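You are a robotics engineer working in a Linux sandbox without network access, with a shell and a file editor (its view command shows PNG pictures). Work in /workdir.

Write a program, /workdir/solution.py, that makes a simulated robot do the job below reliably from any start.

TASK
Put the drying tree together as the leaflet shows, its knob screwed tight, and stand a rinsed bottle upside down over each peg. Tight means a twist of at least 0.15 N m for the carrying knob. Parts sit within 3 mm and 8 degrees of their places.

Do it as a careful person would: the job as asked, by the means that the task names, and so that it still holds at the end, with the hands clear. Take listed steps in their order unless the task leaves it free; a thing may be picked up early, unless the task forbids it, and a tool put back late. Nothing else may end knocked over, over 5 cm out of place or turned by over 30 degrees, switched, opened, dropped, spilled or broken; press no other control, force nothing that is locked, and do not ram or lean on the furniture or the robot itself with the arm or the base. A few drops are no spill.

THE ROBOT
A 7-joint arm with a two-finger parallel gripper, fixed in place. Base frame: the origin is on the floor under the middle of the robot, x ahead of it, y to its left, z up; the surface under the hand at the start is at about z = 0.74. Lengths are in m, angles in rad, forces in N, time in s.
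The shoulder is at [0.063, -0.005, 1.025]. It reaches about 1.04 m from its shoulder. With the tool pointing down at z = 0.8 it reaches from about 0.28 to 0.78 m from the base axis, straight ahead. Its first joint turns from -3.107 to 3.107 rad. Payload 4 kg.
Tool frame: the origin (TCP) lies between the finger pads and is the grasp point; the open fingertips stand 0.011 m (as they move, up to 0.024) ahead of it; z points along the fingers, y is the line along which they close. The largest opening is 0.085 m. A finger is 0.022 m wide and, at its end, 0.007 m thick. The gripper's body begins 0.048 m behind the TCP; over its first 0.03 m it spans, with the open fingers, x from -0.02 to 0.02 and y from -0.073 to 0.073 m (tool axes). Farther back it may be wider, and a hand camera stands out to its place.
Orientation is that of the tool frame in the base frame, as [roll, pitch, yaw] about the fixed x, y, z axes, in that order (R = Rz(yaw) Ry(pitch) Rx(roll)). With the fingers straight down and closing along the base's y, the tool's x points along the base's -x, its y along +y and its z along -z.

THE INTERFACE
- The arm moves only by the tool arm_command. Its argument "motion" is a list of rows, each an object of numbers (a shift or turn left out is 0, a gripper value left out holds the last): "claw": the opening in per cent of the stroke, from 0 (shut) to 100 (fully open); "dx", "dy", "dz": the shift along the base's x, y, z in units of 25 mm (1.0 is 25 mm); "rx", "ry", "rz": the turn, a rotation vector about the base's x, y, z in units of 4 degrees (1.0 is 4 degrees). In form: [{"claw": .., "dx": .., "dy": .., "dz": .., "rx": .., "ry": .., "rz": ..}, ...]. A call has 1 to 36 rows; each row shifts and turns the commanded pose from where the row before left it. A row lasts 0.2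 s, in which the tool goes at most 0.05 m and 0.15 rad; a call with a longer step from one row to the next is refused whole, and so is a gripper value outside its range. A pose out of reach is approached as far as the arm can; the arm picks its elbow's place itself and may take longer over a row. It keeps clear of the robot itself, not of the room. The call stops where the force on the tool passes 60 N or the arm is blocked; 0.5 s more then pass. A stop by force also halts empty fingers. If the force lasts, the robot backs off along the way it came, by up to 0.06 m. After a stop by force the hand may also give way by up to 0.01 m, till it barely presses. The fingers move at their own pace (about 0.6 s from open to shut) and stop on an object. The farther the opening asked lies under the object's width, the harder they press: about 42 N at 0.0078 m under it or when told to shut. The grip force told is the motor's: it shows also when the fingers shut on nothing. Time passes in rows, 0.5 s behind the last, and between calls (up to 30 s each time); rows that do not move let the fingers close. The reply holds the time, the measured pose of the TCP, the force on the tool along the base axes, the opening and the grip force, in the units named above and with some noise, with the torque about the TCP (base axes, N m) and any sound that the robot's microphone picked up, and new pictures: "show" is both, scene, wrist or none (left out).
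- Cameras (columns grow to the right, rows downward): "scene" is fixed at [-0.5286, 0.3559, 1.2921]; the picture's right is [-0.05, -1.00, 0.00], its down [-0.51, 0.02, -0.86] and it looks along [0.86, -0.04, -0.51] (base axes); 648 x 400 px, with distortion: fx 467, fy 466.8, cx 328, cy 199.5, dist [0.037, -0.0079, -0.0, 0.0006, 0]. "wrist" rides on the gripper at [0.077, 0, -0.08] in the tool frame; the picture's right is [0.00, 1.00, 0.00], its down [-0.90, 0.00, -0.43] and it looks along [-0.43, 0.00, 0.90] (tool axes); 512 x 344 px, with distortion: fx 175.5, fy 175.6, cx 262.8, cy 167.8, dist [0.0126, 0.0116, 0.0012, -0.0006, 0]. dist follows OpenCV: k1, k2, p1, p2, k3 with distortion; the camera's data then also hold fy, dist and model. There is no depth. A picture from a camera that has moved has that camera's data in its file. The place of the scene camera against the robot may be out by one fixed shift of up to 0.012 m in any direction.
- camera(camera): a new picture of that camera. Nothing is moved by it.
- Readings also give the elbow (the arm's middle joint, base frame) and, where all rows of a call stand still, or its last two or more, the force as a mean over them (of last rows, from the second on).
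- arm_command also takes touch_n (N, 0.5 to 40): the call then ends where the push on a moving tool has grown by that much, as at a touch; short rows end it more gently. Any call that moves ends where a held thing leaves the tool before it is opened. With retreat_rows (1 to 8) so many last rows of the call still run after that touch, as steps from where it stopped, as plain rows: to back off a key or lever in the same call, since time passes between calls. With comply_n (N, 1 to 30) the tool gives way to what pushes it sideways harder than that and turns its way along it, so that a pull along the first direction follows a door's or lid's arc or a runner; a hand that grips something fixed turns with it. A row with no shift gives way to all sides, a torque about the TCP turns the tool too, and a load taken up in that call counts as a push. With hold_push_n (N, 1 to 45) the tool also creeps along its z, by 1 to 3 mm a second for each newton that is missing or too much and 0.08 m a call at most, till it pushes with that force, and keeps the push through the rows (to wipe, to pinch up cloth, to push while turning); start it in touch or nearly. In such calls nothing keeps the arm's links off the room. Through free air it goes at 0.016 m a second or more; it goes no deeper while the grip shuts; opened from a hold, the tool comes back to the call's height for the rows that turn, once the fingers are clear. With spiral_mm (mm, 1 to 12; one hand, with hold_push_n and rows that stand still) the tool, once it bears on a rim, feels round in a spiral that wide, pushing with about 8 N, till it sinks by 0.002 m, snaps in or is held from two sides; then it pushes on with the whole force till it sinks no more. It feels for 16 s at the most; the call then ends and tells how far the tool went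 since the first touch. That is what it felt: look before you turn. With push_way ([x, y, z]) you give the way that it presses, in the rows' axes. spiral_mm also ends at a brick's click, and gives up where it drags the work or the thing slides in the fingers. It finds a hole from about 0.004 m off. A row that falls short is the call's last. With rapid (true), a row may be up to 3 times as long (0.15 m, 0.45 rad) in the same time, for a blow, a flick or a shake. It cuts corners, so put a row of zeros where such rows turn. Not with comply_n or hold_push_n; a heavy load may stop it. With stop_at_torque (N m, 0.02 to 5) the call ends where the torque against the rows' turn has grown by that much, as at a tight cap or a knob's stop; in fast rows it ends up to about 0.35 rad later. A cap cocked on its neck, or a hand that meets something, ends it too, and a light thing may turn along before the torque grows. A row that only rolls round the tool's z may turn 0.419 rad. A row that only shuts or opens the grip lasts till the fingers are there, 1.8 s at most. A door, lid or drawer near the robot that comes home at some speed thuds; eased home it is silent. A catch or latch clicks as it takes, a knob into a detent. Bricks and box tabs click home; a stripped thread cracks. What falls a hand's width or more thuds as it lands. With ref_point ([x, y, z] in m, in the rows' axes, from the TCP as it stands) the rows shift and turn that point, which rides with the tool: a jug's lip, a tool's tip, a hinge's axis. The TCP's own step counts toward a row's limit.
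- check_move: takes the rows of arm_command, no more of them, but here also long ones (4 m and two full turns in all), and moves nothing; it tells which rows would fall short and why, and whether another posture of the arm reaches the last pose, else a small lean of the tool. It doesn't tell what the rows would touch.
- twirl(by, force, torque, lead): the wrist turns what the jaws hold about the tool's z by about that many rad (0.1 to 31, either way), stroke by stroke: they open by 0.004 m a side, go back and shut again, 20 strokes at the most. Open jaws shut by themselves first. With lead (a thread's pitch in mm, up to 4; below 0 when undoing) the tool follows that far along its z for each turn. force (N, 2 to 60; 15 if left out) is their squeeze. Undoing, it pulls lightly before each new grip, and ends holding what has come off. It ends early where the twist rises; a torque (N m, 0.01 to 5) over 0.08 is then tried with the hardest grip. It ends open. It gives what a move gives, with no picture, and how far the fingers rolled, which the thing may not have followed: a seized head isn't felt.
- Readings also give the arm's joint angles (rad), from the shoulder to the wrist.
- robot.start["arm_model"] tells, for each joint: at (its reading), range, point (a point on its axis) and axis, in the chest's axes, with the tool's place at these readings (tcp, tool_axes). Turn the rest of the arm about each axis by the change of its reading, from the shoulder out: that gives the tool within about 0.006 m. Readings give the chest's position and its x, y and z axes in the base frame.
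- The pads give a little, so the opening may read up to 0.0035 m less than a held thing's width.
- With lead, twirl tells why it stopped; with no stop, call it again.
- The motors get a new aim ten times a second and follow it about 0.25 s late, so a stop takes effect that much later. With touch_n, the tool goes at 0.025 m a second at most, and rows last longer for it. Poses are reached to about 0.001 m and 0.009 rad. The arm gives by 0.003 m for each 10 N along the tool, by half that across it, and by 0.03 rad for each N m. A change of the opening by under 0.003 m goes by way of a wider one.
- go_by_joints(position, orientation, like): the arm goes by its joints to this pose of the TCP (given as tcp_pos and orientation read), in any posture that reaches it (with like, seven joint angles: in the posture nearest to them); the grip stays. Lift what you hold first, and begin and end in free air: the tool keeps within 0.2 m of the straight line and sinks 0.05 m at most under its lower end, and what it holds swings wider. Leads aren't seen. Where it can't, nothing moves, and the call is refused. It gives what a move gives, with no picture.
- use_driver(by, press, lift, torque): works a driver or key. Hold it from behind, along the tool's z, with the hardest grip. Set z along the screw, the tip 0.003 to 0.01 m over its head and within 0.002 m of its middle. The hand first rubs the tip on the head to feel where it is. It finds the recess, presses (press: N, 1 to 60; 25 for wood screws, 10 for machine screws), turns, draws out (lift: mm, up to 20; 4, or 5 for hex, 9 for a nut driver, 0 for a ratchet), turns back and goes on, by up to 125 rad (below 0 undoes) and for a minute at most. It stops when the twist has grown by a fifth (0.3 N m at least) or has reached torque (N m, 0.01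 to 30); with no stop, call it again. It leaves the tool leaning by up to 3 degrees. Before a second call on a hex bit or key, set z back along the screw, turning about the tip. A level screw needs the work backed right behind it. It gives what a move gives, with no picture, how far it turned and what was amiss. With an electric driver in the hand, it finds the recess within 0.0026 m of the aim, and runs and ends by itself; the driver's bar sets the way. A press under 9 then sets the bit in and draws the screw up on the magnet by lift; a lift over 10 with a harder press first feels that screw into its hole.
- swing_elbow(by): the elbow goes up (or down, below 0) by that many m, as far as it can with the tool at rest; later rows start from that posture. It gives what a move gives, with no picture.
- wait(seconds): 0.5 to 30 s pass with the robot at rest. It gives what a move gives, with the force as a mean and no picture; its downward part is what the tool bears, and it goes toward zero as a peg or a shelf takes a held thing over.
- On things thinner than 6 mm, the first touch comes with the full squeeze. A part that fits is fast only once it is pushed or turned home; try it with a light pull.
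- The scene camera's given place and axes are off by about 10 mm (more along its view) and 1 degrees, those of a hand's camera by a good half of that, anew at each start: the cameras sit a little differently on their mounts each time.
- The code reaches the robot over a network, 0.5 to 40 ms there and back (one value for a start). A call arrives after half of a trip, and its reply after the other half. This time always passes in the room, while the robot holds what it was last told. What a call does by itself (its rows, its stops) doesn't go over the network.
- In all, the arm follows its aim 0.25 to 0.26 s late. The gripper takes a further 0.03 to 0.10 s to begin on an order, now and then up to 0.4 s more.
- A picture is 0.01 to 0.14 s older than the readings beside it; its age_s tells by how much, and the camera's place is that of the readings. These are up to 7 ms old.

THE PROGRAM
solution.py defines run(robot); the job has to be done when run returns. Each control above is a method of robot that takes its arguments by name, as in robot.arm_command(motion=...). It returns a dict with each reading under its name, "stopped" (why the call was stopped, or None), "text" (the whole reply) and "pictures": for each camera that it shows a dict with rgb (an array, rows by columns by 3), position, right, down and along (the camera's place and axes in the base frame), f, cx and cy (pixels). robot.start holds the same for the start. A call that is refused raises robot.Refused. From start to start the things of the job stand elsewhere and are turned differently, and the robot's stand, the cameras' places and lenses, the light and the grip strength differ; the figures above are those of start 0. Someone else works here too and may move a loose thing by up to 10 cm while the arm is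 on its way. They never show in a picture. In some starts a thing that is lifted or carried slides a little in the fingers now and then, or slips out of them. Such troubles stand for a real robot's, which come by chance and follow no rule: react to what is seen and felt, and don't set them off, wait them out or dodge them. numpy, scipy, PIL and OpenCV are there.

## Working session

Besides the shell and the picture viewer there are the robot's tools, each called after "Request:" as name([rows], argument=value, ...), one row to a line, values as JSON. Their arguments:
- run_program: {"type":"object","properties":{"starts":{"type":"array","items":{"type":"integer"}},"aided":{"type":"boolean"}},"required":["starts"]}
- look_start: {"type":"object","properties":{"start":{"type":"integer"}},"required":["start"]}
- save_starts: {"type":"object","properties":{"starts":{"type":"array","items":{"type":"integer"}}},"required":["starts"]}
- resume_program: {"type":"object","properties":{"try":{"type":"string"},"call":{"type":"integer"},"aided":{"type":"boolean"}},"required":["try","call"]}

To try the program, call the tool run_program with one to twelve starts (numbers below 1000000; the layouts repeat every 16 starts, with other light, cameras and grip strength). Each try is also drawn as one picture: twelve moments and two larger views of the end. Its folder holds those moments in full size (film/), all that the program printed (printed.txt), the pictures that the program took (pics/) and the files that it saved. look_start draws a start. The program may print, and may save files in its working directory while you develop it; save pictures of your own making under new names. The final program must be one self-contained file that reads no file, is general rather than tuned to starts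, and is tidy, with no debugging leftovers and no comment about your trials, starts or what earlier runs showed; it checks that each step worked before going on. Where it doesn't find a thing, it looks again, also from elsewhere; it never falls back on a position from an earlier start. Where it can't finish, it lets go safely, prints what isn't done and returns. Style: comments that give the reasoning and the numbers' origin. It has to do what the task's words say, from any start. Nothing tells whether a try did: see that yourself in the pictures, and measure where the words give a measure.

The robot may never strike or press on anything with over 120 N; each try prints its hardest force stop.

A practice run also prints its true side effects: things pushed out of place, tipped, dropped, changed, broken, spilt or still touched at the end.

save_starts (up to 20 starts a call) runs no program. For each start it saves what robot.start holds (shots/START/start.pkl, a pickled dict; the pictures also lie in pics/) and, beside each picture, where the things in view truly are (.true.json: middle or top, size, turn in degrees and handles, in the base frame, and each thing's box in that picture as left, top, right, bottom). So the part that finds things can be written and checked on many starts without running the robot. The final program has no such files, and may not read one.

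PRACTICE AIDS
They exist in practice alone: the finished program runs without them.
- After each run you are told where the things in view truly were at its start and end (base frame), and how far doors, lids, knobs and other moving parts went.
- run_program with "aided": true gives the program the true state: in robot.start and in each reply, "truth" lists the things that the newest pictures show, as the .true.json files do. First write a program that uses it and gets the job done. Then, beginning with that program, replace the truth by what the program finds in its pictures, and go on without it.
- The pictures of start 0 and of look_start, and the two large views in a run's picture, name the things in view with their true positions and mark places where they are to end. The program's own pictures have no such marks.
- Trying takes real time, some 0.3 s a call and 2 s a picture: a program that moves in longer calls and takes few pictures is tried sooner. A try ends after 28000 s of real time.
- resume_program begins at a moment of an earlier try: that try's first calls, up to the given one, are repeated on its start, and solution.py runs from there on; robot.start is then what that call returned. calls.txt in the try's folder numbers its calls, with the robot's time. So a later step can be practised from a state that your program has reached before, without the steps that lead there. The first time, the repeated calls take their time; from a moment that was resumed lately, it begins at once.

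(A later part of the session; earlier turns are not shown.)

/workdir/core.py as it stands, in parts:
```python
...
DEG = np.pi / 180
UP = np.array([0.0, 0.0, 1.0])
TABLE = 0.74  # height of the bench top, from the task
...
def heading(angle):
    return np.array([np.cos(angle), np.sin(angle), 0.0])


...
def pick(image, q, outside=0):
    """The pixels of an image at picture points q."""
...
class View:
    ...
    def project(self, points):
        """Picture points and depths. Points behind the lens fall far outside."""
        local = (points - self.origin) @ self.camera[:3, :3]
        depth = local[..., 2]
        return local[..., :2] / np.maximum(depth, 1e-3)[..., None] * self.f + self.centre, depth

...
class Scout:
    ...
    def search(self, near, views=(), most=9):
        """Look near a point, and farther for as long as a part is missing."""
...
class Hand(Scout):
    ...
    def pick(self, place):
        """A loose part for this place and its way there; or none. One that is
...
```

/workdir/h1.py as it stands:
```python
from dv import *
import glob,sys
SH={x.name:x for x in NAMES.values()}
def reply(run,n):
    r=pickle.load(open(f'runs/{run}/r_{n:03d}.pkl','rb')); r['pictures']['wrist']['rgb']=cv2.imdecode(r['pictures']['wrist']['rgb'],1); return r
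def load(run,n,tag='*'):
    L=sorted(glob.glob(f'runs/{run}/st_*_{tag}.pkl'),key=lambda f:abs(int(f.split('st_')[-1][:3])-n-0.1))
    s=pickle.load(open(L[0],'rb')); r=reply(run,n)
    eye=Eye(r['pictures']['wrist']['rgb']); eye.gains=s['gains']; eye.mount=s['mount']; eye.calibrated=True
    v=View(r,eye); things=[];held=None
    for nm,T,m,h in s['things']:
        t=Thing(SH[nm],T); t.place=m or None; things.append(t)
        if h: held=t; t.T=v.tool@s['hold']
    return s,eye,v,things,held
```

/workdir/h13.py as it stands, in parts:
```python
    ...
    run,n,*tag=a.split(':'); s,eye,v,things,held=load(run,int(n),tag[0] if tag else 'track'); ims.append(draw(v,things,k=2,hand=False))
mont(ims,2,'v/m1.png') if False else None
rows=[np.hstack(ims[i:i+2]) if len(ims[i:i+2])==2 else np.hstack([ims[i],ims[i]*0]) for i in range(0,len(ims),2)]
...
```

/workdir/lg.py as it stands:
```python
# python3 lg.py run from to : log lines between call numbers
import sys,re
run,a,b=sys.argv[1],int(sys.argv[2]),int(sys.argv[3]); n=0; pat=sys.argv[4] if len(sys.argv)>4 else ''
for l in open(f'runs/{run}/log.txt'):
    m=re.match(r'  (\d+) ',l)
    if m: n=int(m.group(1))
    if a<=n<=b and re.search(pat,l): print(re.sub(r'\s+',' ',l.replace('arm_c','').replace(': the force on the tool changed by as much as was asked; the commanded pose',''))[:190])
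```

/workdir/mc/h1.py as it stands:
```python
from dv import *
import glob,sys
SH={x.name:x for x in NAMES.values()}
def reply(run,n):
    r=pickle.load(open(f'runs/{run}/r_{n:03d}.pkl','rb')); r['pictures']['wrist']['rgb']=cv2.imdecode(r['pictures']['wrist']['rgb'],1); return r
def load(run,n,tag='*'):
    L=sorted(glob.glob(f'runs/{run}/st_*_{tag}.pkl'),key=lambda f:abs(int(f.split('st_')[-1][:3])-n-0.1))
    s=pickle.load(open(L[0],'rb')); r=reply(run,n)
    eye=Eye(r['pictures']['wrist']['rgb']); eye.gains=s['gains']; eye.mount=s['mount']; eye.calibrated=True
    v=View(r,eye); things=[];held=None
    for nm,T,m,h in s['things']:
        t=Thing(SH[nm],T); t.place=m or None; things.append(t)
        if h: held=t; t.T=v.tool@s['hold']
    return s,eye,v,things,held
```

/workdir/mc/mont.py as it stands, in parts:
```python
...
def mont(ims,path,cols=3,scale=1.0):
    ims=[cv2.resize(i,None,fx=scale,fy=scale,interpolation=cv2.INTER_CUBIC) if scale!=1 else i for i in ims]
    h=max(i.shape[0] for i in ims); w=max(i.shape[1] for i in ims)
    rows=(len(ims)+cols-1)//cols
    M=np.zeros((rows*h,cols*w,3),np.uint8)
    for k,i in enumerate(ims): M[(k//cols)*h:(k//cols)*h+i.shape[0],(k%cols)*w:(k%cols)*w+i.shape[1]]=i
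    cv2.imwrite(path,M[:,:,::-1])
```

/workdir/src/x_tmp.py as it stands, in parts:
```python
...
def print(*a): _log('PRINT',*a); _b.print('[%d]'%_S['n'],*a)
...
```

```bash
cd /workdir && python3 lg.py 018_start0 0 300 'TAKE|PUT|SHIFT|PRINT|SET|SEEM' | cut -c1-150; python3 lg.py 018_start0 22 52 | cut -c1-150;
```

```text
TAKE carrying knob [456.5 281.5 752.8] lean 90 real 200s 
 SETTLE carryi [-0.4 -0.9 0.1] lean 90.0/90 81/0.99 
 SEEMING [-0.6 -0.5 0.6 0.1 -2.5 -0.1] 0.80 
PUT at [ 0. 0. 154.] slant 55 camz -0.82 
PRINT Trouble: the carrying knob caught 10 mm over its seat 
PUT at [ 0. 0. 154.] slant 55 camz -0.82 
PRINT Trouble: the carrying knob caught 10 mm over its seat 
PUT at [ 0. 0. 154.] slant 55 camz -0.82 
PRINT Trouble: the carrying knob caught 12 mm over its seat 
SET DOWN 0 
TAKE carrying knob [457.6 280.5 761.6] lean 90 real 496s 
 SETTLE carryi [ 0.1 -0. 0. ] lean 90.0/90 83/1.00 
 SEEMING [ 0.5 0.2 -0.2 -0. -0.4 0. ] 0.89 
PUT at [ 0. 0. 154.] slant 80 camz -0.98 
PRINT Trouble: the carrying knob caught 7 mm over its seat 
PUT at [ 0. 0. 154.] slant 80 camz -0.98 
PRINT DONE True 
 22 331s pic d [0.1 0. 0.4] z243.4 F [-0.01, 0.05, -0.35] w24.2 
 HELD carryi [-1.1 -0.1 1.3] lean 0.2/178 98/0.78 cl 0.69/0.80 change [ 0. -0.1 -0.4 0. 0.1 -0. ] 
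 TREE drip d [-0. -0.9 0. ] lean 0.0/0 yaw 0.1 46/1.00 large [-0.3 -0.3 0.3] lean 0.2/0 yaw 0.1 49/1.00 small [-0.9 -1.2 0.2] lean 0.1/0 yaw -0.1 301/
 23 333s touch d [ 1.3 1.2 -9.5] res [ 0.3 0.9 6.8 0. 0.1 -0.2] z233.9 F [-0.6, 0.7, 1.0] w24.2 stopped in row 4 now lies on the ro stopped in row 4:t
 24 334s claw0 d [-0.1 0. 0. ] z233.9 F [0.39, 0.23, 0.84] w24.2 
 25 334s pic d [0. 0. 0.] z233.9 F [0.28, -0.12, 0.62] w24.2 
 HELD carryi [-0.5 0.1 0.5] lean 0.1/178 90/0.83 cl 0.71/0.80 change [ 0.1 0.2 0.5 -0.1 -0.1 0.1] 
 TREE drip d [-0. -0.9 0. ] lean 0.0/0 yaw 0.1 65/1.00 large [-0.3 -0.3 0.3] lean 0.2/0 yaw 0.1 83/0.99 small [-0.9 -1.2 0.2] lean 0.1/0 yaw -0.1 330/
 26 336s d [ 1. -1.4 2.3] res [ 0.5 -0.5 0.3 0.2 0.1 -0.1] z236.2 F [0.2, -0.1, 0.1] w24.2 
 27 337s touch d [-0.3 0.2 -2.2] res [ 0.2 -0.3 6.6 -0. 0. 0.1] z234.0 F [-0.2, -0.6, 0.4] w24.2 stopped in row 2 now lies on the ro stopped in row 2:
 28 337s claw0 d [-0.1 0.1 0. ] z234.0 F [-0.02, -0.3, 0.24] w24.2 
 29 338s pic d [ 0. -0.1 0. ] z234.0 F [-0.27, 0.09, -0.04] w24.2 
 HELD carryi [-1.1 0.1 1. ] lean 0.3/178 90/0.82 cl 0.73/0.80 change [ 0.1 0. -0.7 -0. 0.2 0. ] 
 TREE drip d [-0. -0.9 0. ] lean 0.0/0 yaw 0.1 62/1.00 large [-0.3 -0.3 0.3] lean 0.2/0 yaw 0.1 65/1.00 small [-0.9 -1.2 0.2] lean 0.1/0 yaw -0.1 329/
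 30 339s d [-2. 0. 2.1] res [-0.5 -0.7 0.1 0.1 0.2 0.1] z236.1 F [0.0, 0.8, -0.4] w24.2 
 31 340s touch d [ 0.3 0.4 -2.3] res [-0.2 -0.3 6.7 0.1 0.2 0.1] z233.8 F [0.1, -0.1, 0.0] w24.2 stopped in row 2 now lies on the ro stopped in row 2:
 32 341s claw0 d [0.1 0. 0. ] z233.8 F [-0.61, -0.29, 0.76] w24.2 
 33 342s pic d [0. 0. 0.] z233.8 F [-0.42, 0.3, 0.42] w24.2 
 HELD carryi [-0.4 0.1 0.3] lean 0.0/178 91/0.91 cl 0.72/0.80 change [-0.3 -0.1 1. 0. -0.2 -0. ] 
 TREE drip d [-0. -0.9 0. ] lean 0.0/0 yaw 0.1 66/1.00 large [-0.3 -0.3 0.3] lean 0.2/0 yaw 0.1 70/1.00 small [-0.9 -1.2 0.2] lean 0.1/0 yaw -0.1 319/
 34 343s d [ 0.9 -1.5 1.3] res [ 0.1 -0.1 -0.7 -0. 0. 0.1] z235.1 F [1.0, 0.0, -0.2] w24.2 
 35 344s touch d [ 0.2 -0.2 -0.9] res [ 0.3 -0.3 6.7 0.1 -0.1 0.2] z234.2 F [0.1, -0.5, 0.0] w24.2 stopped in row 2 now lies on the ro stopped in row 
 36 345s claw0 d [0. 0. 0.] z234.2 F [-0.02, -0.07, 0.41] w24.2 
 37 346s pic d [0. 0. 0.] z234.2 F [-0.25, 0.2, 0.65] w24.2 
 HELD carryi [-1. -0.3 0.7] lean 0.2/178 98/0.81 cl 0.70/0.80 change [ 0.6 -0.2 -0.7 0.1 0.2 -0.1] 
 TREE drip d [-0. -0.9 0. ] lean 0.0/0 yaw 0.1 63/1.00 large [-0.3 -0.3 0.3] lean 0.2/0 yaw 0.1 68/0.96 small [-0.9 -1.2 0.2] lean 0.1/0 yaw -0.1 324/
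 38 347s d [-0.2 4.2 2.6] res [-0.5 1.3 0.6 -0.5 -0.1 -0.4] z236.8 F [0.8, -0.6, -0.1] w24.2 
 39 348s touch d [ 1. -0.9 -2.9] res [ 0.5 0.4 6.4 -0.1 -0.3 -0.3] z233.9 F [0.0, -0.2, 0.1] w24.2 stopped in row 2 now lies on the ro stopped in row 
 40 349s claw0 d [0. 0.1 0.1] z234.0 F [0.03, 0.14, 0.11] w24.2 
 41 350s pic d [0. 0. 0.] z234.0 F [0.13, 0.13, 0.23] w24.2 
 HELD carryi [-0.6 -0.1 0.9] lean 0.1/178 87/0.84 cl 0.74/0.80 change [-0.6 0.4 0.3 -0.1 -0.2 0.2] 
 TREE drip d [-0. -0.9 0. ] lean 0.0/0 yaw 0.1 63/1.00 large [-0.3 -0.3 0.3] lean 0.2/0 yaw 0.1 81/1.00 small [-0.9 -1.2 0.2] lean 0.1/0 yaw -0.1 331/
 42 351s d [-2.8 -3.7 2.4] res [ 0.2 -0.7 0.4 -0. -0.1 0.3] z236.4 F [-0.9, -0.6, -1.1] w24.2 
 43 352s touch d [-1.1 0. -2.5] res [-0.9 -0.7 6.7 -0.1 -0. 0.2] z233.9 F [-0.3, 0.5, -0.1] w24.2 stopped in row 2 now lies on the ro stopped in row 2
 44 353s claw0 d [0.1 0. 0. ] z233.9 F [-0.34, 0.07, 0.61] w24.2 
 45 354s pic d [0. 0. 0.] z233.9 F [-0.43, 0.01, 0.47] w24.2 
 HELD carryi [-0.3 0.5 0.6] lean 0.1/178 98/0.80 cl 0.69/0.80 change [ 0.2 0.2 0. -0. 0. 0. ] 
 TREE drip d [-0. -0.9 0. ] lean 0.0/0 yaw 0.1 65/1.00 large [-0.3 -0.3 0.3] lean 0.2/0 yaw 0.1 71/0.96 small [-0.9 -1.2 0.2] lean 0.1/0 yaw -0.1 321/
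 46 355s d [4.9 1.9 0.9] res [ 0.6 0.3 -1.1 -0.1 -0. -0.3] z234.8 F [1.1, -0.2, -0.3] w24.2 
 47 356s touch d [-0.4 0.3 -0.7] res [ 0.2 0.6 6.7 0.1 -0.1 -0.3] z234.1 F [-0.8, 0.0, 1.2] w24.2 stopped in row 2 now lies on the ro stopped in row 2
 48 356s claw0 d [-0.1 0. 0. ] z234.1 F [0.0, -0.06, 0.5] w24.2 
 49 357s pic d [0. 0. 0.] z234.1 F [0.02, -0.1, 0.72] w24.2 
 HELD carryi [-0.2 0.5 0.9] lean 0.1/178 89/0.83 cl 0.73/0.80 change [ 0.1 -0.4 -0.3 0. 0.1 -0.1] 
 TREE drip d [-0. -0.9 0. ] lean 0.0/0 yaw 0.1 61/1.00 large [-0.3 -0.3 0.3] lean 0.2/0 yaw 0.1 82/0.99 small [-0.9 -1.2 0.2] lean 0.1/0 yaw -0.1 327/
 50 358s d [-3.3 0.1 0.8] res [ 0.5 -1. -1.2 0. -0.1 0.4] z234.9 F [0.0, -0.3, 0.1] w24.2 
 51 360s d [-0.1 0.2 32.5] res [-0.1 0.2 1.5 0.1 0.1 -0.2] z267.4 F [-0.7, -0.9, 0.3] w24.2 
PRINT Trouble: the carrying knob caught 10 mm over its seat 
 52 362s d [ -1.1 0.6 112.1] res [-1.1 0.6 -0.5 0. 0. 0.1] z379.5 F [-0.3, 0.5, 0.0] w24.2 
```

```bash
cd /workdir && python3 lg.py 018_start0 168 243 | grep -v TREE | grep -v " claw0" | cut -c1-125
```

```text
 168 573s pic d [-0.1 -0.1 0.5] z118.8 F [0.39, 0.06, -0.05] w37.9 
 TRACK carryi [ 2.1 -2.2 7.7] lean 90.0/90 86/0.84 
 SETTLE carryi [ 0.1 -0. 0. ] lean 90.0/90 83/1.00 
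 170 574s d [-3.6 3.2 -9.1] res [-0.8 -0.3 -0.3 0.1 0.2 0.1] z109.7 F [0.1, -0.8, -0.2] w37.9 
 171 578s touch d [ 2.8 -1.7 -79.6] res [ 2. -2. 0.1 0.1 -0.2 0.1] z30.1 F [0.0, 0.0, 0.4] w37.9 
 173 580s pic d [0. 0.1 0.1] z30.4 F [0.25, -0.31, 0.14] w26.1 
 174 582s d [-0.9 2.4 79.5] res [-0.9 2.4 0.2 0.1 0.1 0. ] z109.9 F [0.0, 0.6, -0.5] w26.1 
 SEEMING [ 0.5 0.2 -0.2 -0. -0.4 0. ] 0.89 
PUT at [ 0. 0. 154.] slant 80 camz -0.98 
 175 584s go_by d [ -9.7 -12.9 49.5] q [0.81, 0.54, 0.04, 1.64, 0.2, 0.98, -1.8] z159.4 F [0.5, 0.8, -0.5] w26.1 
 176 587s go_by d [-122.5 -49. 18.3] q [0.39, 0.59, 0.02, 1.74, -0.46, 1.37, -1.14] z177.7 F [-0.5, 0.1, 0.1] w26.1 
 177 590s go_by d [ 64.6 23.4 163.9] q [-0.03, 0.64, -0.01, 1.83, -1.12, 1.76, -0.48] z341.6 F [-0.1, 0.2, -0.3] w26.1 
 178 591s go_by d [-51.5 79.8 -87.8] q [0.21, 0.79, -0.02, 1.83, -1.11, 1.6, -0.48] z253.8 F [-0.5, 0.4, 0.1] w26.1 
 179 592s pic d [ 0.3 -0.2 0.1] z253.9 F [0.15, 0.11, -0.41] w26.1 
 HELD carryi [ 0.4 -1.1 -0.7] lean 0.1/0 101/0.90 cl 0.80/0.89 change [ 0.7 0.2 -0.9 -0. 0. 0.1] 
 180 594s touch d [ -0.7 0.9 -23.9] res [-0.2 -0.2 0.4 -0. 0.1 0. ] z230.0 F [0.9, 0.7, 0.3] w26.1 
 181 594s pic d [0.1 0. 0.3] z230.3 F [0.0, 0.19, -0.31] w26.1 
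 HELD carryi [ 1.3 -1.4 0. ] lean 0.2/0 71/0.86 cl 0.78/0.89 change [-0.2 -0.3 -0.6 0. 0.2 -0.2] 
 182 596s touch d [ 0.5 0.6 -12.4] res [ 0.8 0.2 3.7 -0.1 -0.2 -0.1] z217.9 F [-0.2, -0.3, -0.7] w26.1 stopped in row 4 now l
 184 598s pic d [ 0.1 -0.1 -0.1] z218.2 F [-0.02, 0.11, -0.22] w26.1 
 HELD carryi [ 0.1 -0.4 -0.2] lean 0.1/0 55/0.84 cl 0.76/0.89 change [ 0. 0.3 0.6 -0. -0.1 0. ] 
 185 599s d [-0.2 -1.1 2.2] res [-1. -0.5 0.2 0.1 -0. 0. ] z220.4 F [0.0, 0.2, -1.5] w26.1 
 186 600s touch d [ 1.4 1.1 -4.1] res [ 0.4 0.6 1.9 -0.2 0.1 -0. ] z216.3 F [-1.0, -0.4, -0.2] w26.1 stopped in row 2 now lie
 188 602s pic d [0. 0. 0.] z216.2 F [-0.1, -0.3, -0.2] w26.1 
 HELD carryi [ 0.2 -0.5 0.3] lean 0.2/0 54/0.83 cl 0.77/0.89 change [-0.4 -0. 0. 0. -0.1 -0. ] 
 189 603s d [-2.5 0.8 3.1] res [-0.4 0.7 1.1 -0.1 -0.3 -0. ] z219.3 F [-0.1, -0.1, -1.0] w26.1 
 190 604s touch d [ 0.7 -0.5 -1.2] res [ 0.3 0.2 4.1 -0.1 -0.3 -0. ] z218.1 F [-0.5, 0.4, -0.1] w26.1 stopped in row 2 now li
 192 605s pic d [0. 0. 0.] z218.0 F [0.2, -0.19, -0.18] w26.1 
 HELD carryi [ 0.4 -0.3 -0.2] lean 0.3/0 54/0.85 cl 0.77/0.89 change [ 0.1 0.2 0.2 -0. 0. 0.1] 
 193 606s d [ 0.9 -2.3 2.6] res [-0.2 -0.1 0.6 0.3 0.3 -0.1] z220.6 F [0.2, 0.6, 0.0] w26.1 
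 194 608s touch d [-0.2 0.3 -2.9] res [-0.4 0.2 3.6 0.6 0.1 -0.1] z217.7 F [1.1, 0.8, -0.2] w26.1 stopped in row 2 now lies o
 196 609s pic d [0. 0. 0.] z218.0 F [0.36, 0.87, 0.79] w26.1 
 HELD carryi [ 0.1 -1.3 -0.3] lean 0.2/0 57/0.81 cl 0.72/0.89 change [ 0.3 0.2 -0.3 -0. 0.1 0.1] 
 197 610s d [0.2 2.1 2. ] res [-0.1 -0.7 0. -0.1 0. -0.1] z220.0 F [-0.1, 0.2, 0.0] w26.1 
 198 611s touch d [ 0.3 0.5 -1.3] res [ 0.2 -0.2 4.4 -0.1 0.1 -0.1] z218.7 F [0.7, -1.2, 0.2] w26.1 stopped in row 2 now lies
 200 613s pic d [0. 0. 0.] z218.8 F [0.1, 0.26, -0.14] w26.1 
 HELD carryi [ 0.5 -1.5 -0.4] lean 0.1/0 55/0.82 cl 0.75/0.89 change [-0.1 -0. 0.1 0. -0. -0. ] 
 201 614s d [-2.6 -2.1 2.1] res [-0.4 0.5 0.1 -0.1 0. 0.3] z220.9 F [0.3, 0.4, -0.6] w26.1 
 202 615s touch d [-0.4 -1.1 -1.2] res [-0.8 -0.6 5.4 0. 0.1 0.3] z219.7 F [-0.7, 0.6, 0.7] w26.1 stopped in row 2 now lies o
 204 617s pic d [0. 0. 0.] z219.7 F [-0.18, 0.0, 0.53] w26.1 
 HELD carryi [ 0.6 -0.6 0.4] lean 0.1/0 58/0.84 cl 0.78/0.89 change [-0. -0.3 0.1 0. -0. -0.1] 
 205 618s d [3.8 2.3 2.1] res [-0.5 0.7 0.1 0. -0.5 -0.1] z221.8 F [0.3, -0.7, 0.0] w26.1 
 206 619s touch d [ 0.2 -0.8 -3.9] res [-0.3 -0.1 3.6 0.1 0.1 -0.1] z217.9 F [-1.8, -0.1, 0.0] w26.1 stopped in row 2 now lie
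 208 620s pic d [0. 0. 0.] z218.2 F [-1.72, 0.03, 1.26] w26.1 
 HELD carryi [ 0.2 -0.9 0.3] lean 0.3/0 53/0.83 cl 0.76/0.89 change [-0.3 -0.1 -0.1 0. -0.1 -0. ] 
 209 622s d [ 0.5 -0.1 2.3] res [ 1.5 -0. 0.3 0.1 -0.3 -0.1] z220.5 F [-0.1, 0.3, 0.4] w26.1 
 210 623s d [-1.1 -0.1 33. ] res [-1.1 -0.1 -0.3 -0. 0. -0. ] z253.5 F [-0.1, 0.8, -0.5] w26.1 
PRINT Trouble: the carrying knob caught 7 mm over its seat 
 211 625s d [ -1.2 -0.2 127.7] res [-1.2 -0.2 1.2 0. -0.1 0. ] z381.2 F [0.7, -0.3, -0.2] w26.1 
 212 628s go_by d [-63.6 -9.1 -55.4] q [0.57, 0.43, -0.03, 1.5, -0.57, 1.66, -1.26] z325.8 F [0.0, 0.1, 0.5] w26.1 
 213 630s go_by d [53.3 22.3 54.4] q [0.96, 0.3, 0.0, 1.26, 0.0, 1.58, -1.75] z380.2 F [-0.5, 0.3, -0.4] w26.1 
 214 631s pic d [ 0. -0.1 -0.2] z380.0 F [-0.4, 0.33, -0.18] w26.1 
 215 641s go_by d [ 0.1 0.1 -0.2] q [0.93, 0.3, -0.04, 1.26, 0.01, 1.58, 1.39] z379.8 F [0.3, -0.1, -1.0] w26.1 
 216 642s pic d [0. 0. 0.] z379.8 F [0.21, 0.37, -0.45] w26.1 
 217 643s d [-2.3 0.4 0.2] res [-1. 0.2 0. 0.2 -0.1 0. ] z380.0 F [0.5, 0.3, 0.8] w26.1 
 218 644s pic d [0.1 0. 0. ] z380.0 F [0.27, -0.09, 0.22] w26.1 
 219 648s go_by d [-34.7 -35.9 0.1] q [0.96, 0.18, -0.03, 1.42, 0.01, 1.54, 0.39] z380.1 F [0.3, 0.2, -0.4] w26.1 
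 220 648s pic d [ 0.1 0.1 -0.1] z380.0 F [0.01, -0.02, -0.13] w26.1 
 221 653s go_by d [35.1 35.7 0.3] q [0.97, 0.3, 0.02, 1.26, -0.0, 1.58, -0.76] z380.3 F [-0.2, -0.2, 0.6] w25.4 
 222 653s pic d [ 0. -0.1 0.2] z380.5 F [-0.18, -0.12, -0.42] w25.4 
 223 658s go_by d [ 0.2 0.5 40.3] q [0.97, 0.3, 0.01, 1.12, -0.0, 1.71, -1.93] z420.8 F [-0.2, 0.1, -0.8] w25.4 
 224 658s pic d [ 0.1 0. -0.1] z420.7 F [-0.05, 0.03, -0.45] w25.4 
DISH drip d [-0. -0.9 0. ] lean 0.0/0 yaw -0.1 
PUT at [ 0. 0. 154.] slant 80 camz -0.98 
 225 667s go_by d [-56.3 -38.9 -83.1] q [0.6, 0.47, -0.01, 1.4, -0.52, 1.8, -1.24] z337.6 F [0.9, 0.8, -1.3] w25.4 
 226 670s go_by d [34.4 4.9 32.1] q [0.26, 0.64, -0.0, 1.69, -1.05, 1.9, -0.53] z369.7 F [-0.3, -0.4, -0.9] w25.4 
 227 671s go_by d [ 34.5 21.8 -115.9] q [0.25, 0.84, -0.02, 1.69, -1.04, 1.69, -0.54] z253.8 F [-0.9, -0.1, -0.7] w25.4 
 228 672s pic d [0.2 0.1 0.4] z254.2 F [0.08, 0.18, -0.3] w25.4 
 HELD carryi [ 0.2 -0.4 -0.1] lean 0.3/2 100/0.82 cl 0.71/0.89 change [ 0.4 0.3 -0.3 -0. 0. 0.3] 
 229 674s touch d [ -0.7 1.1 -25.1] res [-0.4 0.7 -0.2 -0.2 0.2 0.2] z229.1 F [0.1, -0.4, -0.6] w25.4 
 230 675s pic d [0. 0. 0.1] z229.2 F [-0.03, -0.1, -0.39] w25.4 
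 HELD carryi [-0.5 -0.4 0.9] lean 0.3/2 81/0.80 cl 0.67/0.89 change [-1. 0.1 -0.2 -0. -0.1 0. ] 
 231 677s touch d [ 0.2 -1.2 -16.2] res [-0.2 -0.6 -0.3 0.1 -0.3 -0.4] z213.0 F [-1.1, 0.4, -0.5] w25.4 
 232 678s touch d [-0.2 1. -0.9] res [-0.4 0.4 2.8 -0. -0.2 -0.5] z212.1 F [1.3, 3.6, 0.5] w25.4 stopped in row 3 now lies on
 234 680s pic d [0. 0. 0.] z212.1 F [-1.12, 2.69, -0.23] w25.4 
 HELD carryi [-0.1 -0.7 0.5] lean 0.4/0 70/0.64 cl 0.67/0.89 change [ 0.4 0.1 -0.3 0. 0.3 -0. ] 
 235 681s d [-0.5 -0.9 1.7] res [ 1.1 0.6 0.2 0.5 -0.2 -0.1] z213.8 F [2.7, 4.3, -1.2] w25.4 
 236 682s wait d [-0.3 -0.4 0.3] z214.1 F [1.64, 3.82, -0.91] w25.4 
 237 683s d [ 1.1 1.2 -0.3] res [-1.3 -1.6 0.2 -0.5 0.3 0.1] z213.8 F [-0.7, 0.8, -0.3] w25.4 
 238 684s wait d [0. 0.1 0.2] z214.0 F [-0.31, 0.03, -0.58] w25.4 
 239 685s d [ 0.4 -0.1 -1.9] res [ 0.7 -0.1 0. 0. 0.4 0.3] z212.1 F [-1.9, -0.1, -0.5] w25.4 
 240 686s claw45 d [ 0.3 0.1 -0.1] z212.0 F [-0.71, -0.07, -0.21] w38.0 
 241 687s d [-0.6 0.5 41.1] res [-0.6 0.5 -0.7 0. 0. 0. ] z253.1 F [-0.2, 0.7, 0.5] w38.0 
 242 688s pic d [ 0. 0.2 -0.5] z252.6 F [-0.17, 0.06, 0.03] w38.0 
 TRACK carryi [ 0.8 -1.3 -0.6] lean 0.4/0 154/1.00 off [ 0.9 -0.4 0.4] 
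PRINT DONE True 
```

```bash
cd /workdir && cat > t24.py <<'EOF'
import glob,re,collections,sys
C=collections.defaultdict(list); T=collections.Counter()
for f in sorted(glob.glob('runs/%s_*/log.txt'%sys.argv[1])):
    cur=None; n=0; nm=None
    for l in open(f):
        if l.startswith('TAKE'): nm=l.split()[1]
        if l.startswith('PUT'): cur=[nm+('_slant' if nm!='bottle' and float(l.split('slant')[1].split()[0])>45 else ''),0,f[5:-8]]
        if cur and l.startswith('  HELD'): cur[1]+=1
        if cur and (re.search(r'claw[1-9]',l) or l.startswith('PRINT')):
            if 'slipped' not in l: C[cur[0]].append((cur[1],cur[2]))
            cur=None
        if l.startswith('PRINT Trouble'): T[re.sub(r'\d+','N',l[15:].strip())]+=1
for k,v in C.items(): print(k,sorted(collections.Counter(x for x,_ in v).items()),[r for x,r in v if x>6])
for k,v in T.most_common(): print(v,k)
EOF
python3 t24.py '01[2456]'
```

```text
large [(0, 1), (1, 1), (3, 46), (4, 1), (5, 1)] []
spacer [(0, 2), (1, 1), (3, 43), (4, 3), (5, 2)] []
small [(0, 1), (3, 42), (4, 2), (5, 3)] []
carrying [(1, 1), (3, 34), (4, 3), (5, 1)] []
bottle [(0, 11), (1, 1), (2, 1), (3, 362), (4, 7)] []
carrying_slant [(3, 2), (4, 2), (5, 1), (9, 3)] ['014_start11', '014_start11', '014_start11']
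29 no bottle that can be gripped was found
22 no carrying knob that can be gripped was found
20 the bottle cannot be brought to its place
17 the hand touched something on its way to the carrying knob
12 the carrying knob slipped out of the fingers
10 the bottle slipped out of the fingers
9 no free way for the arm
8 the spacer sleeve slipped out of the fingers
7 the small peg star slipped out of the fingers
7 no spacer sleeve that can be gripped was found
6 the spacer sleeve is no longer where it was
5 the large peg star slipped out of the fingers
5 the dish is no longer where it was
3 the large peg star is no longer where it was
3 the carrying knob caught N mm over its seat
3 the bottle is no longer where it was
2 stopped on the way: the held thing left the tool; the commanded pose is now the measured one
2 go_by_joints was refused: it found no way there; nothing moved
2 no free pose within reach
2 the fingers did not close on the small peg star
1 the small peg star is no longer where it was
1 the hand touched something on its way to the bottle
1 the carrying knob is no longer where it was
1 the spacer sleeve could not be lined up
1 the bottle has moved
```

```bash
cd /workdir && python3 lg.py 016_start2 96 111 | cut -c1-170; for f in runs/01[1-6]_*/log.txt; do awk -v f=$f '/^DROPPED/{d=1} /^TAKE/{d=0} /slipped out/{ if(!d) print f, $0}' $f; done
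```

```text
 96 219s go_by d [ 152.4 -123.5 -162.4] q [0.46, 0.93, 0.04, 0.99, -0.03, 1.22, -2.05] z117.5 F [0.4, 0.2, 0.4] w26.8 
 97 220s pic d [-0.3 0.3 0.2] z117.7 F [-0.06, 0.2, 0.25] w26.8 
 TRACK small [-0.4 0.1 -0. ] lean 0.2/0 yaw -0.3 285/0.97 
 SETTLE small [-0.4 0.2 -0. ] lean 0.0/0 yaw -0.3 284/0.98 
 99 221s d [0. 0.1 0.2] res [-0. 0.2 -0. 0.1 -0. -0.1] z117.9 F [-0.4, -0.1, -0.6] w26.8 
 100 225s touch d [ -1. -1. -78.9] res [-1. -0.8 1.1 0.1 -0. -0.1] z39.0 F [0.5, -0.1, -1.1] w26.8 
 101 226s claw0 d [0. 0. 0.2] z39.2 F [-0.01, 0.13, 0.16] w13.8 
 102 226s pic d [0. 0. 0.] z39.2 F [0.25, -0.22, 0.14] w13.8 
 103 228s d [ 0.8 0.1 77.9] res [ 0.8 0.1 -0.8 0. 0. 0. ] z117.1 F [-0.1, -0.3, 0.8] w13.8 
 SEEMING [ 0.5 -0.1 -0.5 0.2 -0. -0.6] 0.77 
 104 230s d [-5.7 -3.3 -2.3] z114.8 F [0.01, -0.04, -0.24] w35.2 
DROPPED small peg star [615.7 233.7 771.5] 
 105 231s d [-0.5 -0.7 31.8] res [-0.5 -0.7 1.8 0.4 0.2 0. ] z146.6 F [0.2, -0.2, -0.2] w35.2 
 106 232s claw0 d [ 0. -0.1 -0.2] z146.4 F [-0.27, 0.19, -0.12] w0.1 
PUT at [ 0. 0. 122.] slant 0 camz -0.00 
 107 235s go_by d [-245.4 -157.5 125. ] q [0.3, 0.12, -0.04, 1.85, 0.0, 1.17, -1.76] z271.4 F [-0.3, -0.1, 0.1] w0.1 
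 108 236s go_by d [ 27.1 9.7 -36.1] q [0.31, 0.22, -0.04, 1.85, 0.01, 1.07, -1.76] z235.3 F [1.0, -0.8, -0.2] w0.1 
 109 237s claw0 d [-0.2 -0.1 0.5] z235.8 F [-0.04, -0.12, -0.12] w0.1 
PRINT Trouble: the small peg star slipped out of the fingers 
RECOVER [400.8 80.3 967.6] 
 110 238s go_by d [ -4.3 -43.1 44.3] q [0.29, 0.13, 0.06, 1.8, -0.0, 1.2, -2.14] z280.1 F [0.8, 0.4, -0.4] w0.1 
 111 239s pic d [ 0. 0.2 -0.3] z279.8 F [0.08, 0.0, 0.01] w0.1 
runs/012_start16/log.txt PRINT Trouble: the large peg star slipped out of the fingers
runs/012_start16/log.txt PRINT Trouble: the small peg star slipped out of the fingers
runs/014_start2/log.txt PRINT Trouble: the small peg star slipped out of the fingers
runs/015_start0/log.txt PRINT Trouble: the carrying knob slipped out of the fingers
runs/016_start2/log.txt PRINT Trouble: the small peg star slipped out of the fingers
```

```bash
cd /workdir && python3 lg.py 016_start2 80 89 | cut -c1-190; for r in 012_start16 014_start2; do echo $r; grep -B9 -m2 "slipped out" runs/$r/log.txt | sed 's/  */ /g' | cut -c1-190; done; grep -B7 "slipped out" runs/015_start0/log.txt | tail -8 | sed 's/  */ /g' | cut -c1-190
```

```text
 80 182s pic d [-0.2 -0.2 0.5] z117.9 F [0.07, 0.03, 0.5] w27.6 
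 TRACK small [-0.2 -0.2 0. ] lean 0.2/0 yaw -0.2 282/0.97 
 SETTLE small [-0.2 -0.3 -0. ] lean 0.0/0 yaw -0.1 280/0.97 
 82 183s d [-1. 1.1 0. ] res [-0.9 0.7 -0. -0.2 0.3 -0.3] z117.9 F [0.8, -0.8, 1.8] w27.6 
 83 186s touch d [ 0.6 0.5 -79.8] res [-0.3 1.2 0.2 0.2 -0.1 0.2] z38.1 F [0.3, -0.7, 0.0] w27.6 
 84 187s claw0 d [ 0. 0. -0.1] z38.0 F [-0.05, 0.3, -0.05] w14.1 
 85 188s pic d [0. 0. 0.] z38.0 F [-0.41, 0.21, -0.07] w14.1 
 86 190s d [ 0.3 -1.4 80.3] res [ 0.3 -1.4 0.4 0. 0. 0. ] z118.3 F [-0.3, 0.8, 0.3] w0.0 stopped in row 6: the held thing left the tool; the commanded pose is now the measured one stopped in
 87 191s claw0 d [ 0.1 -0.1 0.2] z118.5 F [-0.31, 0.13, 0.16] w0.0 
 88 192s d [-0.6 -0.4 31.4] res [-0.6 -0.4 -0.1 -0. -0.1 -0. ] z149.9 F [-0.9, 0.9, 0.2] w0.0 
PRINT Trouble: the small peg star slipped out of the fingers 
RECOVER [618.8 239.2 851.5] 
 89 202s go_by d [-126.6 -19. 130.5] q [0.41, 0.37, 0.01, 1.48, -0.0, 1.29, -1.8] z280.4 F [0.0, -0.7, 0.5] w0.0 
012_start16
 50 149s arm_c touch d [ 0.2 -0.2 -77.5] res [ 0.3 0.1 2.2 -0. -0.4 -0. ] z40.2 F [-0.2, 0.8, 0.2] w26.7 
 51 150s arm_c claw0 d [ 0. -0.2 -0.2] z40.0 F [0.01, 0.01, 0.16] w14.5 
 52 150s arm_c pic d [0. 0. 0.] z40.0 F [0.13, -0.01, 0.23] w14.5 
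 53 152s arm_c d [-0.8 0.1 75.7] res [-0.8 0.1 -2. 0.1 -0. 0. ] z115.7 F [0.4, 0.2, 0.4] w16.6 
 SEEMING [-0.3 -0.7 -0.1 0.2 -0.3 -0.1] 0.65
PUT at [ 0. 0. 22.] slant 0 camz -0.00
 54 154s go_by d [0.4 0. 3.3] q [1.21, 0.99, -0.04, 0.86, 0.04, 1.28, 0.5] z119.0 F [-0.2, -0.2, 2.7] w0.1 the held thing left the tool; the commanded pose is now the measured one
PRINT Trouble: stopped on the way: the held thing left the tool; the commanded pose is now the measured one
 55 154s arm_c claw0 d [-0.5 -0.7 -3.3] z115.7 F [-0.11, 0.01, 0.35] w0.1 
PRINT Trouble: the large peg star slipped out of the fingers
--
 117 281s arm_c touch d [ 1.2 -1. -80.6] res [ 1. -0.8 -0.8 -0.1 0.1 -0.2] z37.2 F [-0.1, 0.1, -0.4] w27.3 
 118 282s arm_c claw0 d [-0.1 0.1 0.8] z38.0 F [-0.08, -0.29, -0.19] w14.5 
 119 283s arm_c pic d [0. 0. 0.] z38.0 F [-0.13, -0.17, -0.11] w14.5 
 120 285s arm_c d [-1.4 0.7 80.7] res [-1.4 0.7 0.9 -0.4 0. 0. ] z118.7 F [-0.1, -0.8, -0.1] w14.5 
 SEEMING [ 0.3 0.7 -0.5 -0.2 -0.2 -0. ] 0.75
PUT at [ 0. 0. 122.] slant 0 camz -0.00
 121 288s go_by d [-56.9 -88.7 171. ] q [1.01, 0.62, 0.02, 1.03, -0.02, 1.48, -1.81] z289.7 F [0.4, 0.1, 0.4] w0.2 the held thing left the tool; the commanded pose is now the measured one he
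PRINT Trouble: stopped on the way: the held thing left the tool; the commanded pose is now the measured one
 122 289s arm_c claw0 d [ 0.1 0.1 -0.3] z289.4 F [-0.1, 0.23, 0.49] w0.2 
PRINT Trouble: the small peg star slipped out of the fingers
014_start2
 39 104s arm_c claw41 d [-0.8 -2.3 1.8] z122.2 F [-0.03, -0.23, 0.23] w35.0 
DROPPED large peg star [576.6 461. 770.7]
 40 105s arm_c d [ 0.6 0.2 29.9] res [ 0.6 0.2 -0.1 0.1 -0.1 -0. ] z152.1 F [-0.5, 0.7, 0.0] w35.0 
 41 106s arm_c claw0 d [-0.1 0. -0.2] z151.9 F [-0.1, 0.04, -0.04] w0.4 
PUT at [ 0. 0. 22.] slant 0 camz 0.00
 42 109s go_by d [ -26.7 -205.8 94.2] q [0.31, 0.65, -0.02, 1.13, 0.02, 1.41, 0.72] z246.1 F [0.5, 0.3, 0.3] w0.4 
 43 112s go_by d [-151.6 -157.9 25.7] q [0.0, 0.18, -0.04, 1.77, 0.01, 1.18, 1.16] z271.8 F [-0.8, -0.2, 0.3] w0.4 
 44 112s go_by d [ 27.5 1.4 -38.4] q [0.0, 0.28, -0.04, 1.77, 0.01, 1.09, 1.16] z233.4 F [-0.6, 0.7, 0.0] w0.4 
 45 113s arm_c claw0 d [-0.3 -0.1 0.2] z233.6 F [0.15, 0.12, 0.03] w0.4 
PRINT Trouble: the large peg star slipped out of the fingers
--
 TRACK small [-0.4 -0.2 0.1] lean 0.2/0 yaw -0.2 287/0.99
 SETTLE small [-0.4 -0.3 -0. ] lean 0.0/0 yaw -0.2 286/0.99
 118 297s arm_c d [0.5 0.8 0.1] res [ 0.3 0.1 -0. 0.1 -0. 0.1] z117.9 F [-0.1, 0.6, 0.1] w27.7 
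 119 300s arm_c touch d [ -1.3 -0.7 -79.2] res [-1. -0.6 0.8 0.1 0.1 0.1] z38.7 F [0.2, 0.2, 0.6] w27.7 
 120 301s arm_c claw0 d [-0.2 0.8 -0.1] z38.6 F [0.01, 0.16, 0.13] w14.6 
 121 302s arm_c pic d [0.1 0. 0. ] z38.6 F [0.09, -0.09, -0.08] w14.6 
 122 304s arm_c d [ 1.9 0.2 79.4] res [ 1.9 0.2 0.1 -0. -0.1 0. ] z118.0 F [-0.1, -0.5, -1.1] w0.0 
 123 305s arm_c claw0 d [ 0.2 -0.1 0.1] z118.1 F [0.37, 0.01, 0.09] w0.0 stopped in row 1: the held thing left the tool; the commanded pose is now the measured one stopped in row 1:the held 
 124 306s arm_c d [-1.1 0.5 31. ] res [-1.1 0.5 -0.9 0.1 -0. 0. ] z149.1 F [0.0, 0.6, 0.9] w0.0 
PRINT Trouble: the small peg star slipped out of the fingers
 256 637s arm_c d [1.4 1.9 0.8] res [-0.4 0.9 0.8 -0. 0.4 0.3] z111.8 F [-0.5, 0.7, -0.2] w38.3 
 257 641s arm_c touch d [ 0.6 -1.1 -81. ] res [ 0.2 -0.2 -0.2 -0. -0.1 -0. ] z30.8 F [0.4, -0.5, 0.0] w38.3 
 258 642s arm_c claw0 d [-0.1 0. 0. ] z30.8 F [0.13, -0.25, 0.16] w26.1 
 259 642s arm_c pic d [0.1 0. 0. ] z30.8 F [-0.14, 0.22, 0.06] w26.1 
 260 645s arm_c d [-0.7 -0.7 80.8] res [-0.7 -0.7 -0.2 0. 0. 0. ] z111.6 F [-0.7, -0.2, 0.1] w0.0 stopped in row 6: the held thing left the tool; the commanded pose is now the measured one s
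 261 646s arm_c claw0 d [ 0. 0. -0.1] z111.5 F [0.05, -0.18, -0.06] w0.0 
 262 647s arm_c d [-0.3 1.1 37.3] res [-0.3 1.1 -1.2 0. 0. 0. ] z148.8 F [-1.1, -0.1, -0.4] w0.0 
PRINT Trouble: the carrying knob slipped out of the fingers
```

```bash
cd /workdir && cat > h14.py <<'EOF'
from h1 import *
RUNS={0:'016_start0',1:'016_start1',2:'016_start2',3:'016_start3',4:'015_start4',5:'015_start5',6:'016_start6',7:'016_start7',8:'016_start8',9:'016_start9',10:'016_start10',11:'015_start11',12:'016_start12',13:'016_start13',14:'015_start14',15:'016_start15'}
ims=[]
for k,run in RUNS.items():
    best=None
    for f in sorted(glob.glob(f'runs/{run}/r_0[0-3]*.pkl')):
        n=int(f[-7:-4]); r=reply(run,n); L=[u for u in r.get('truth',[]) if u['name']=='drying tree leaflet']
        if not L: continue
        u=L[0]; s,eye,v,_,_=load(run,n,'pick'); R=heading(u['yaw']*DEG); B=np.cross(UP,R); c=np.array(u['centre']); w=u['size'][0]/2
        foot=c-B*u['size'][1]/2; foot[2]=TABLE; top=foot+B*.135+UP*.265
        xs,ys=np.meshgrid(np.linspace(-w,w,480),np.linspace(1,0,340))
        Pn=foot+xs[...,None]*R+ys[...,None]*(top-foot); q,d=v.project(Pn); q=np.float32(np.clip(q,-9,9999))
        vis=pick(v.open,q.reshape(-1,2)).mean(); sc=vis**3/d.mean()
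        if best is None or sc>best[0]: best=(sc,cv2.remap(np.clip(v.rgb,0,255).astype(np.uint8),q,None,cv2.INTER_CUBIC))
    im=best[1] if best else np.zeros((340,480,3),np.uint8); im=np.uint8(np.clip(im*(220/max(np.median(im),1)),0,255)); cv2.putText(im,str(k),(400,30),0,1,(255,0,0),2); ims.append(im)
mont(ims,'v/m1.png',4)
EOF
python3 h14.py
```

```text
(no output)
```

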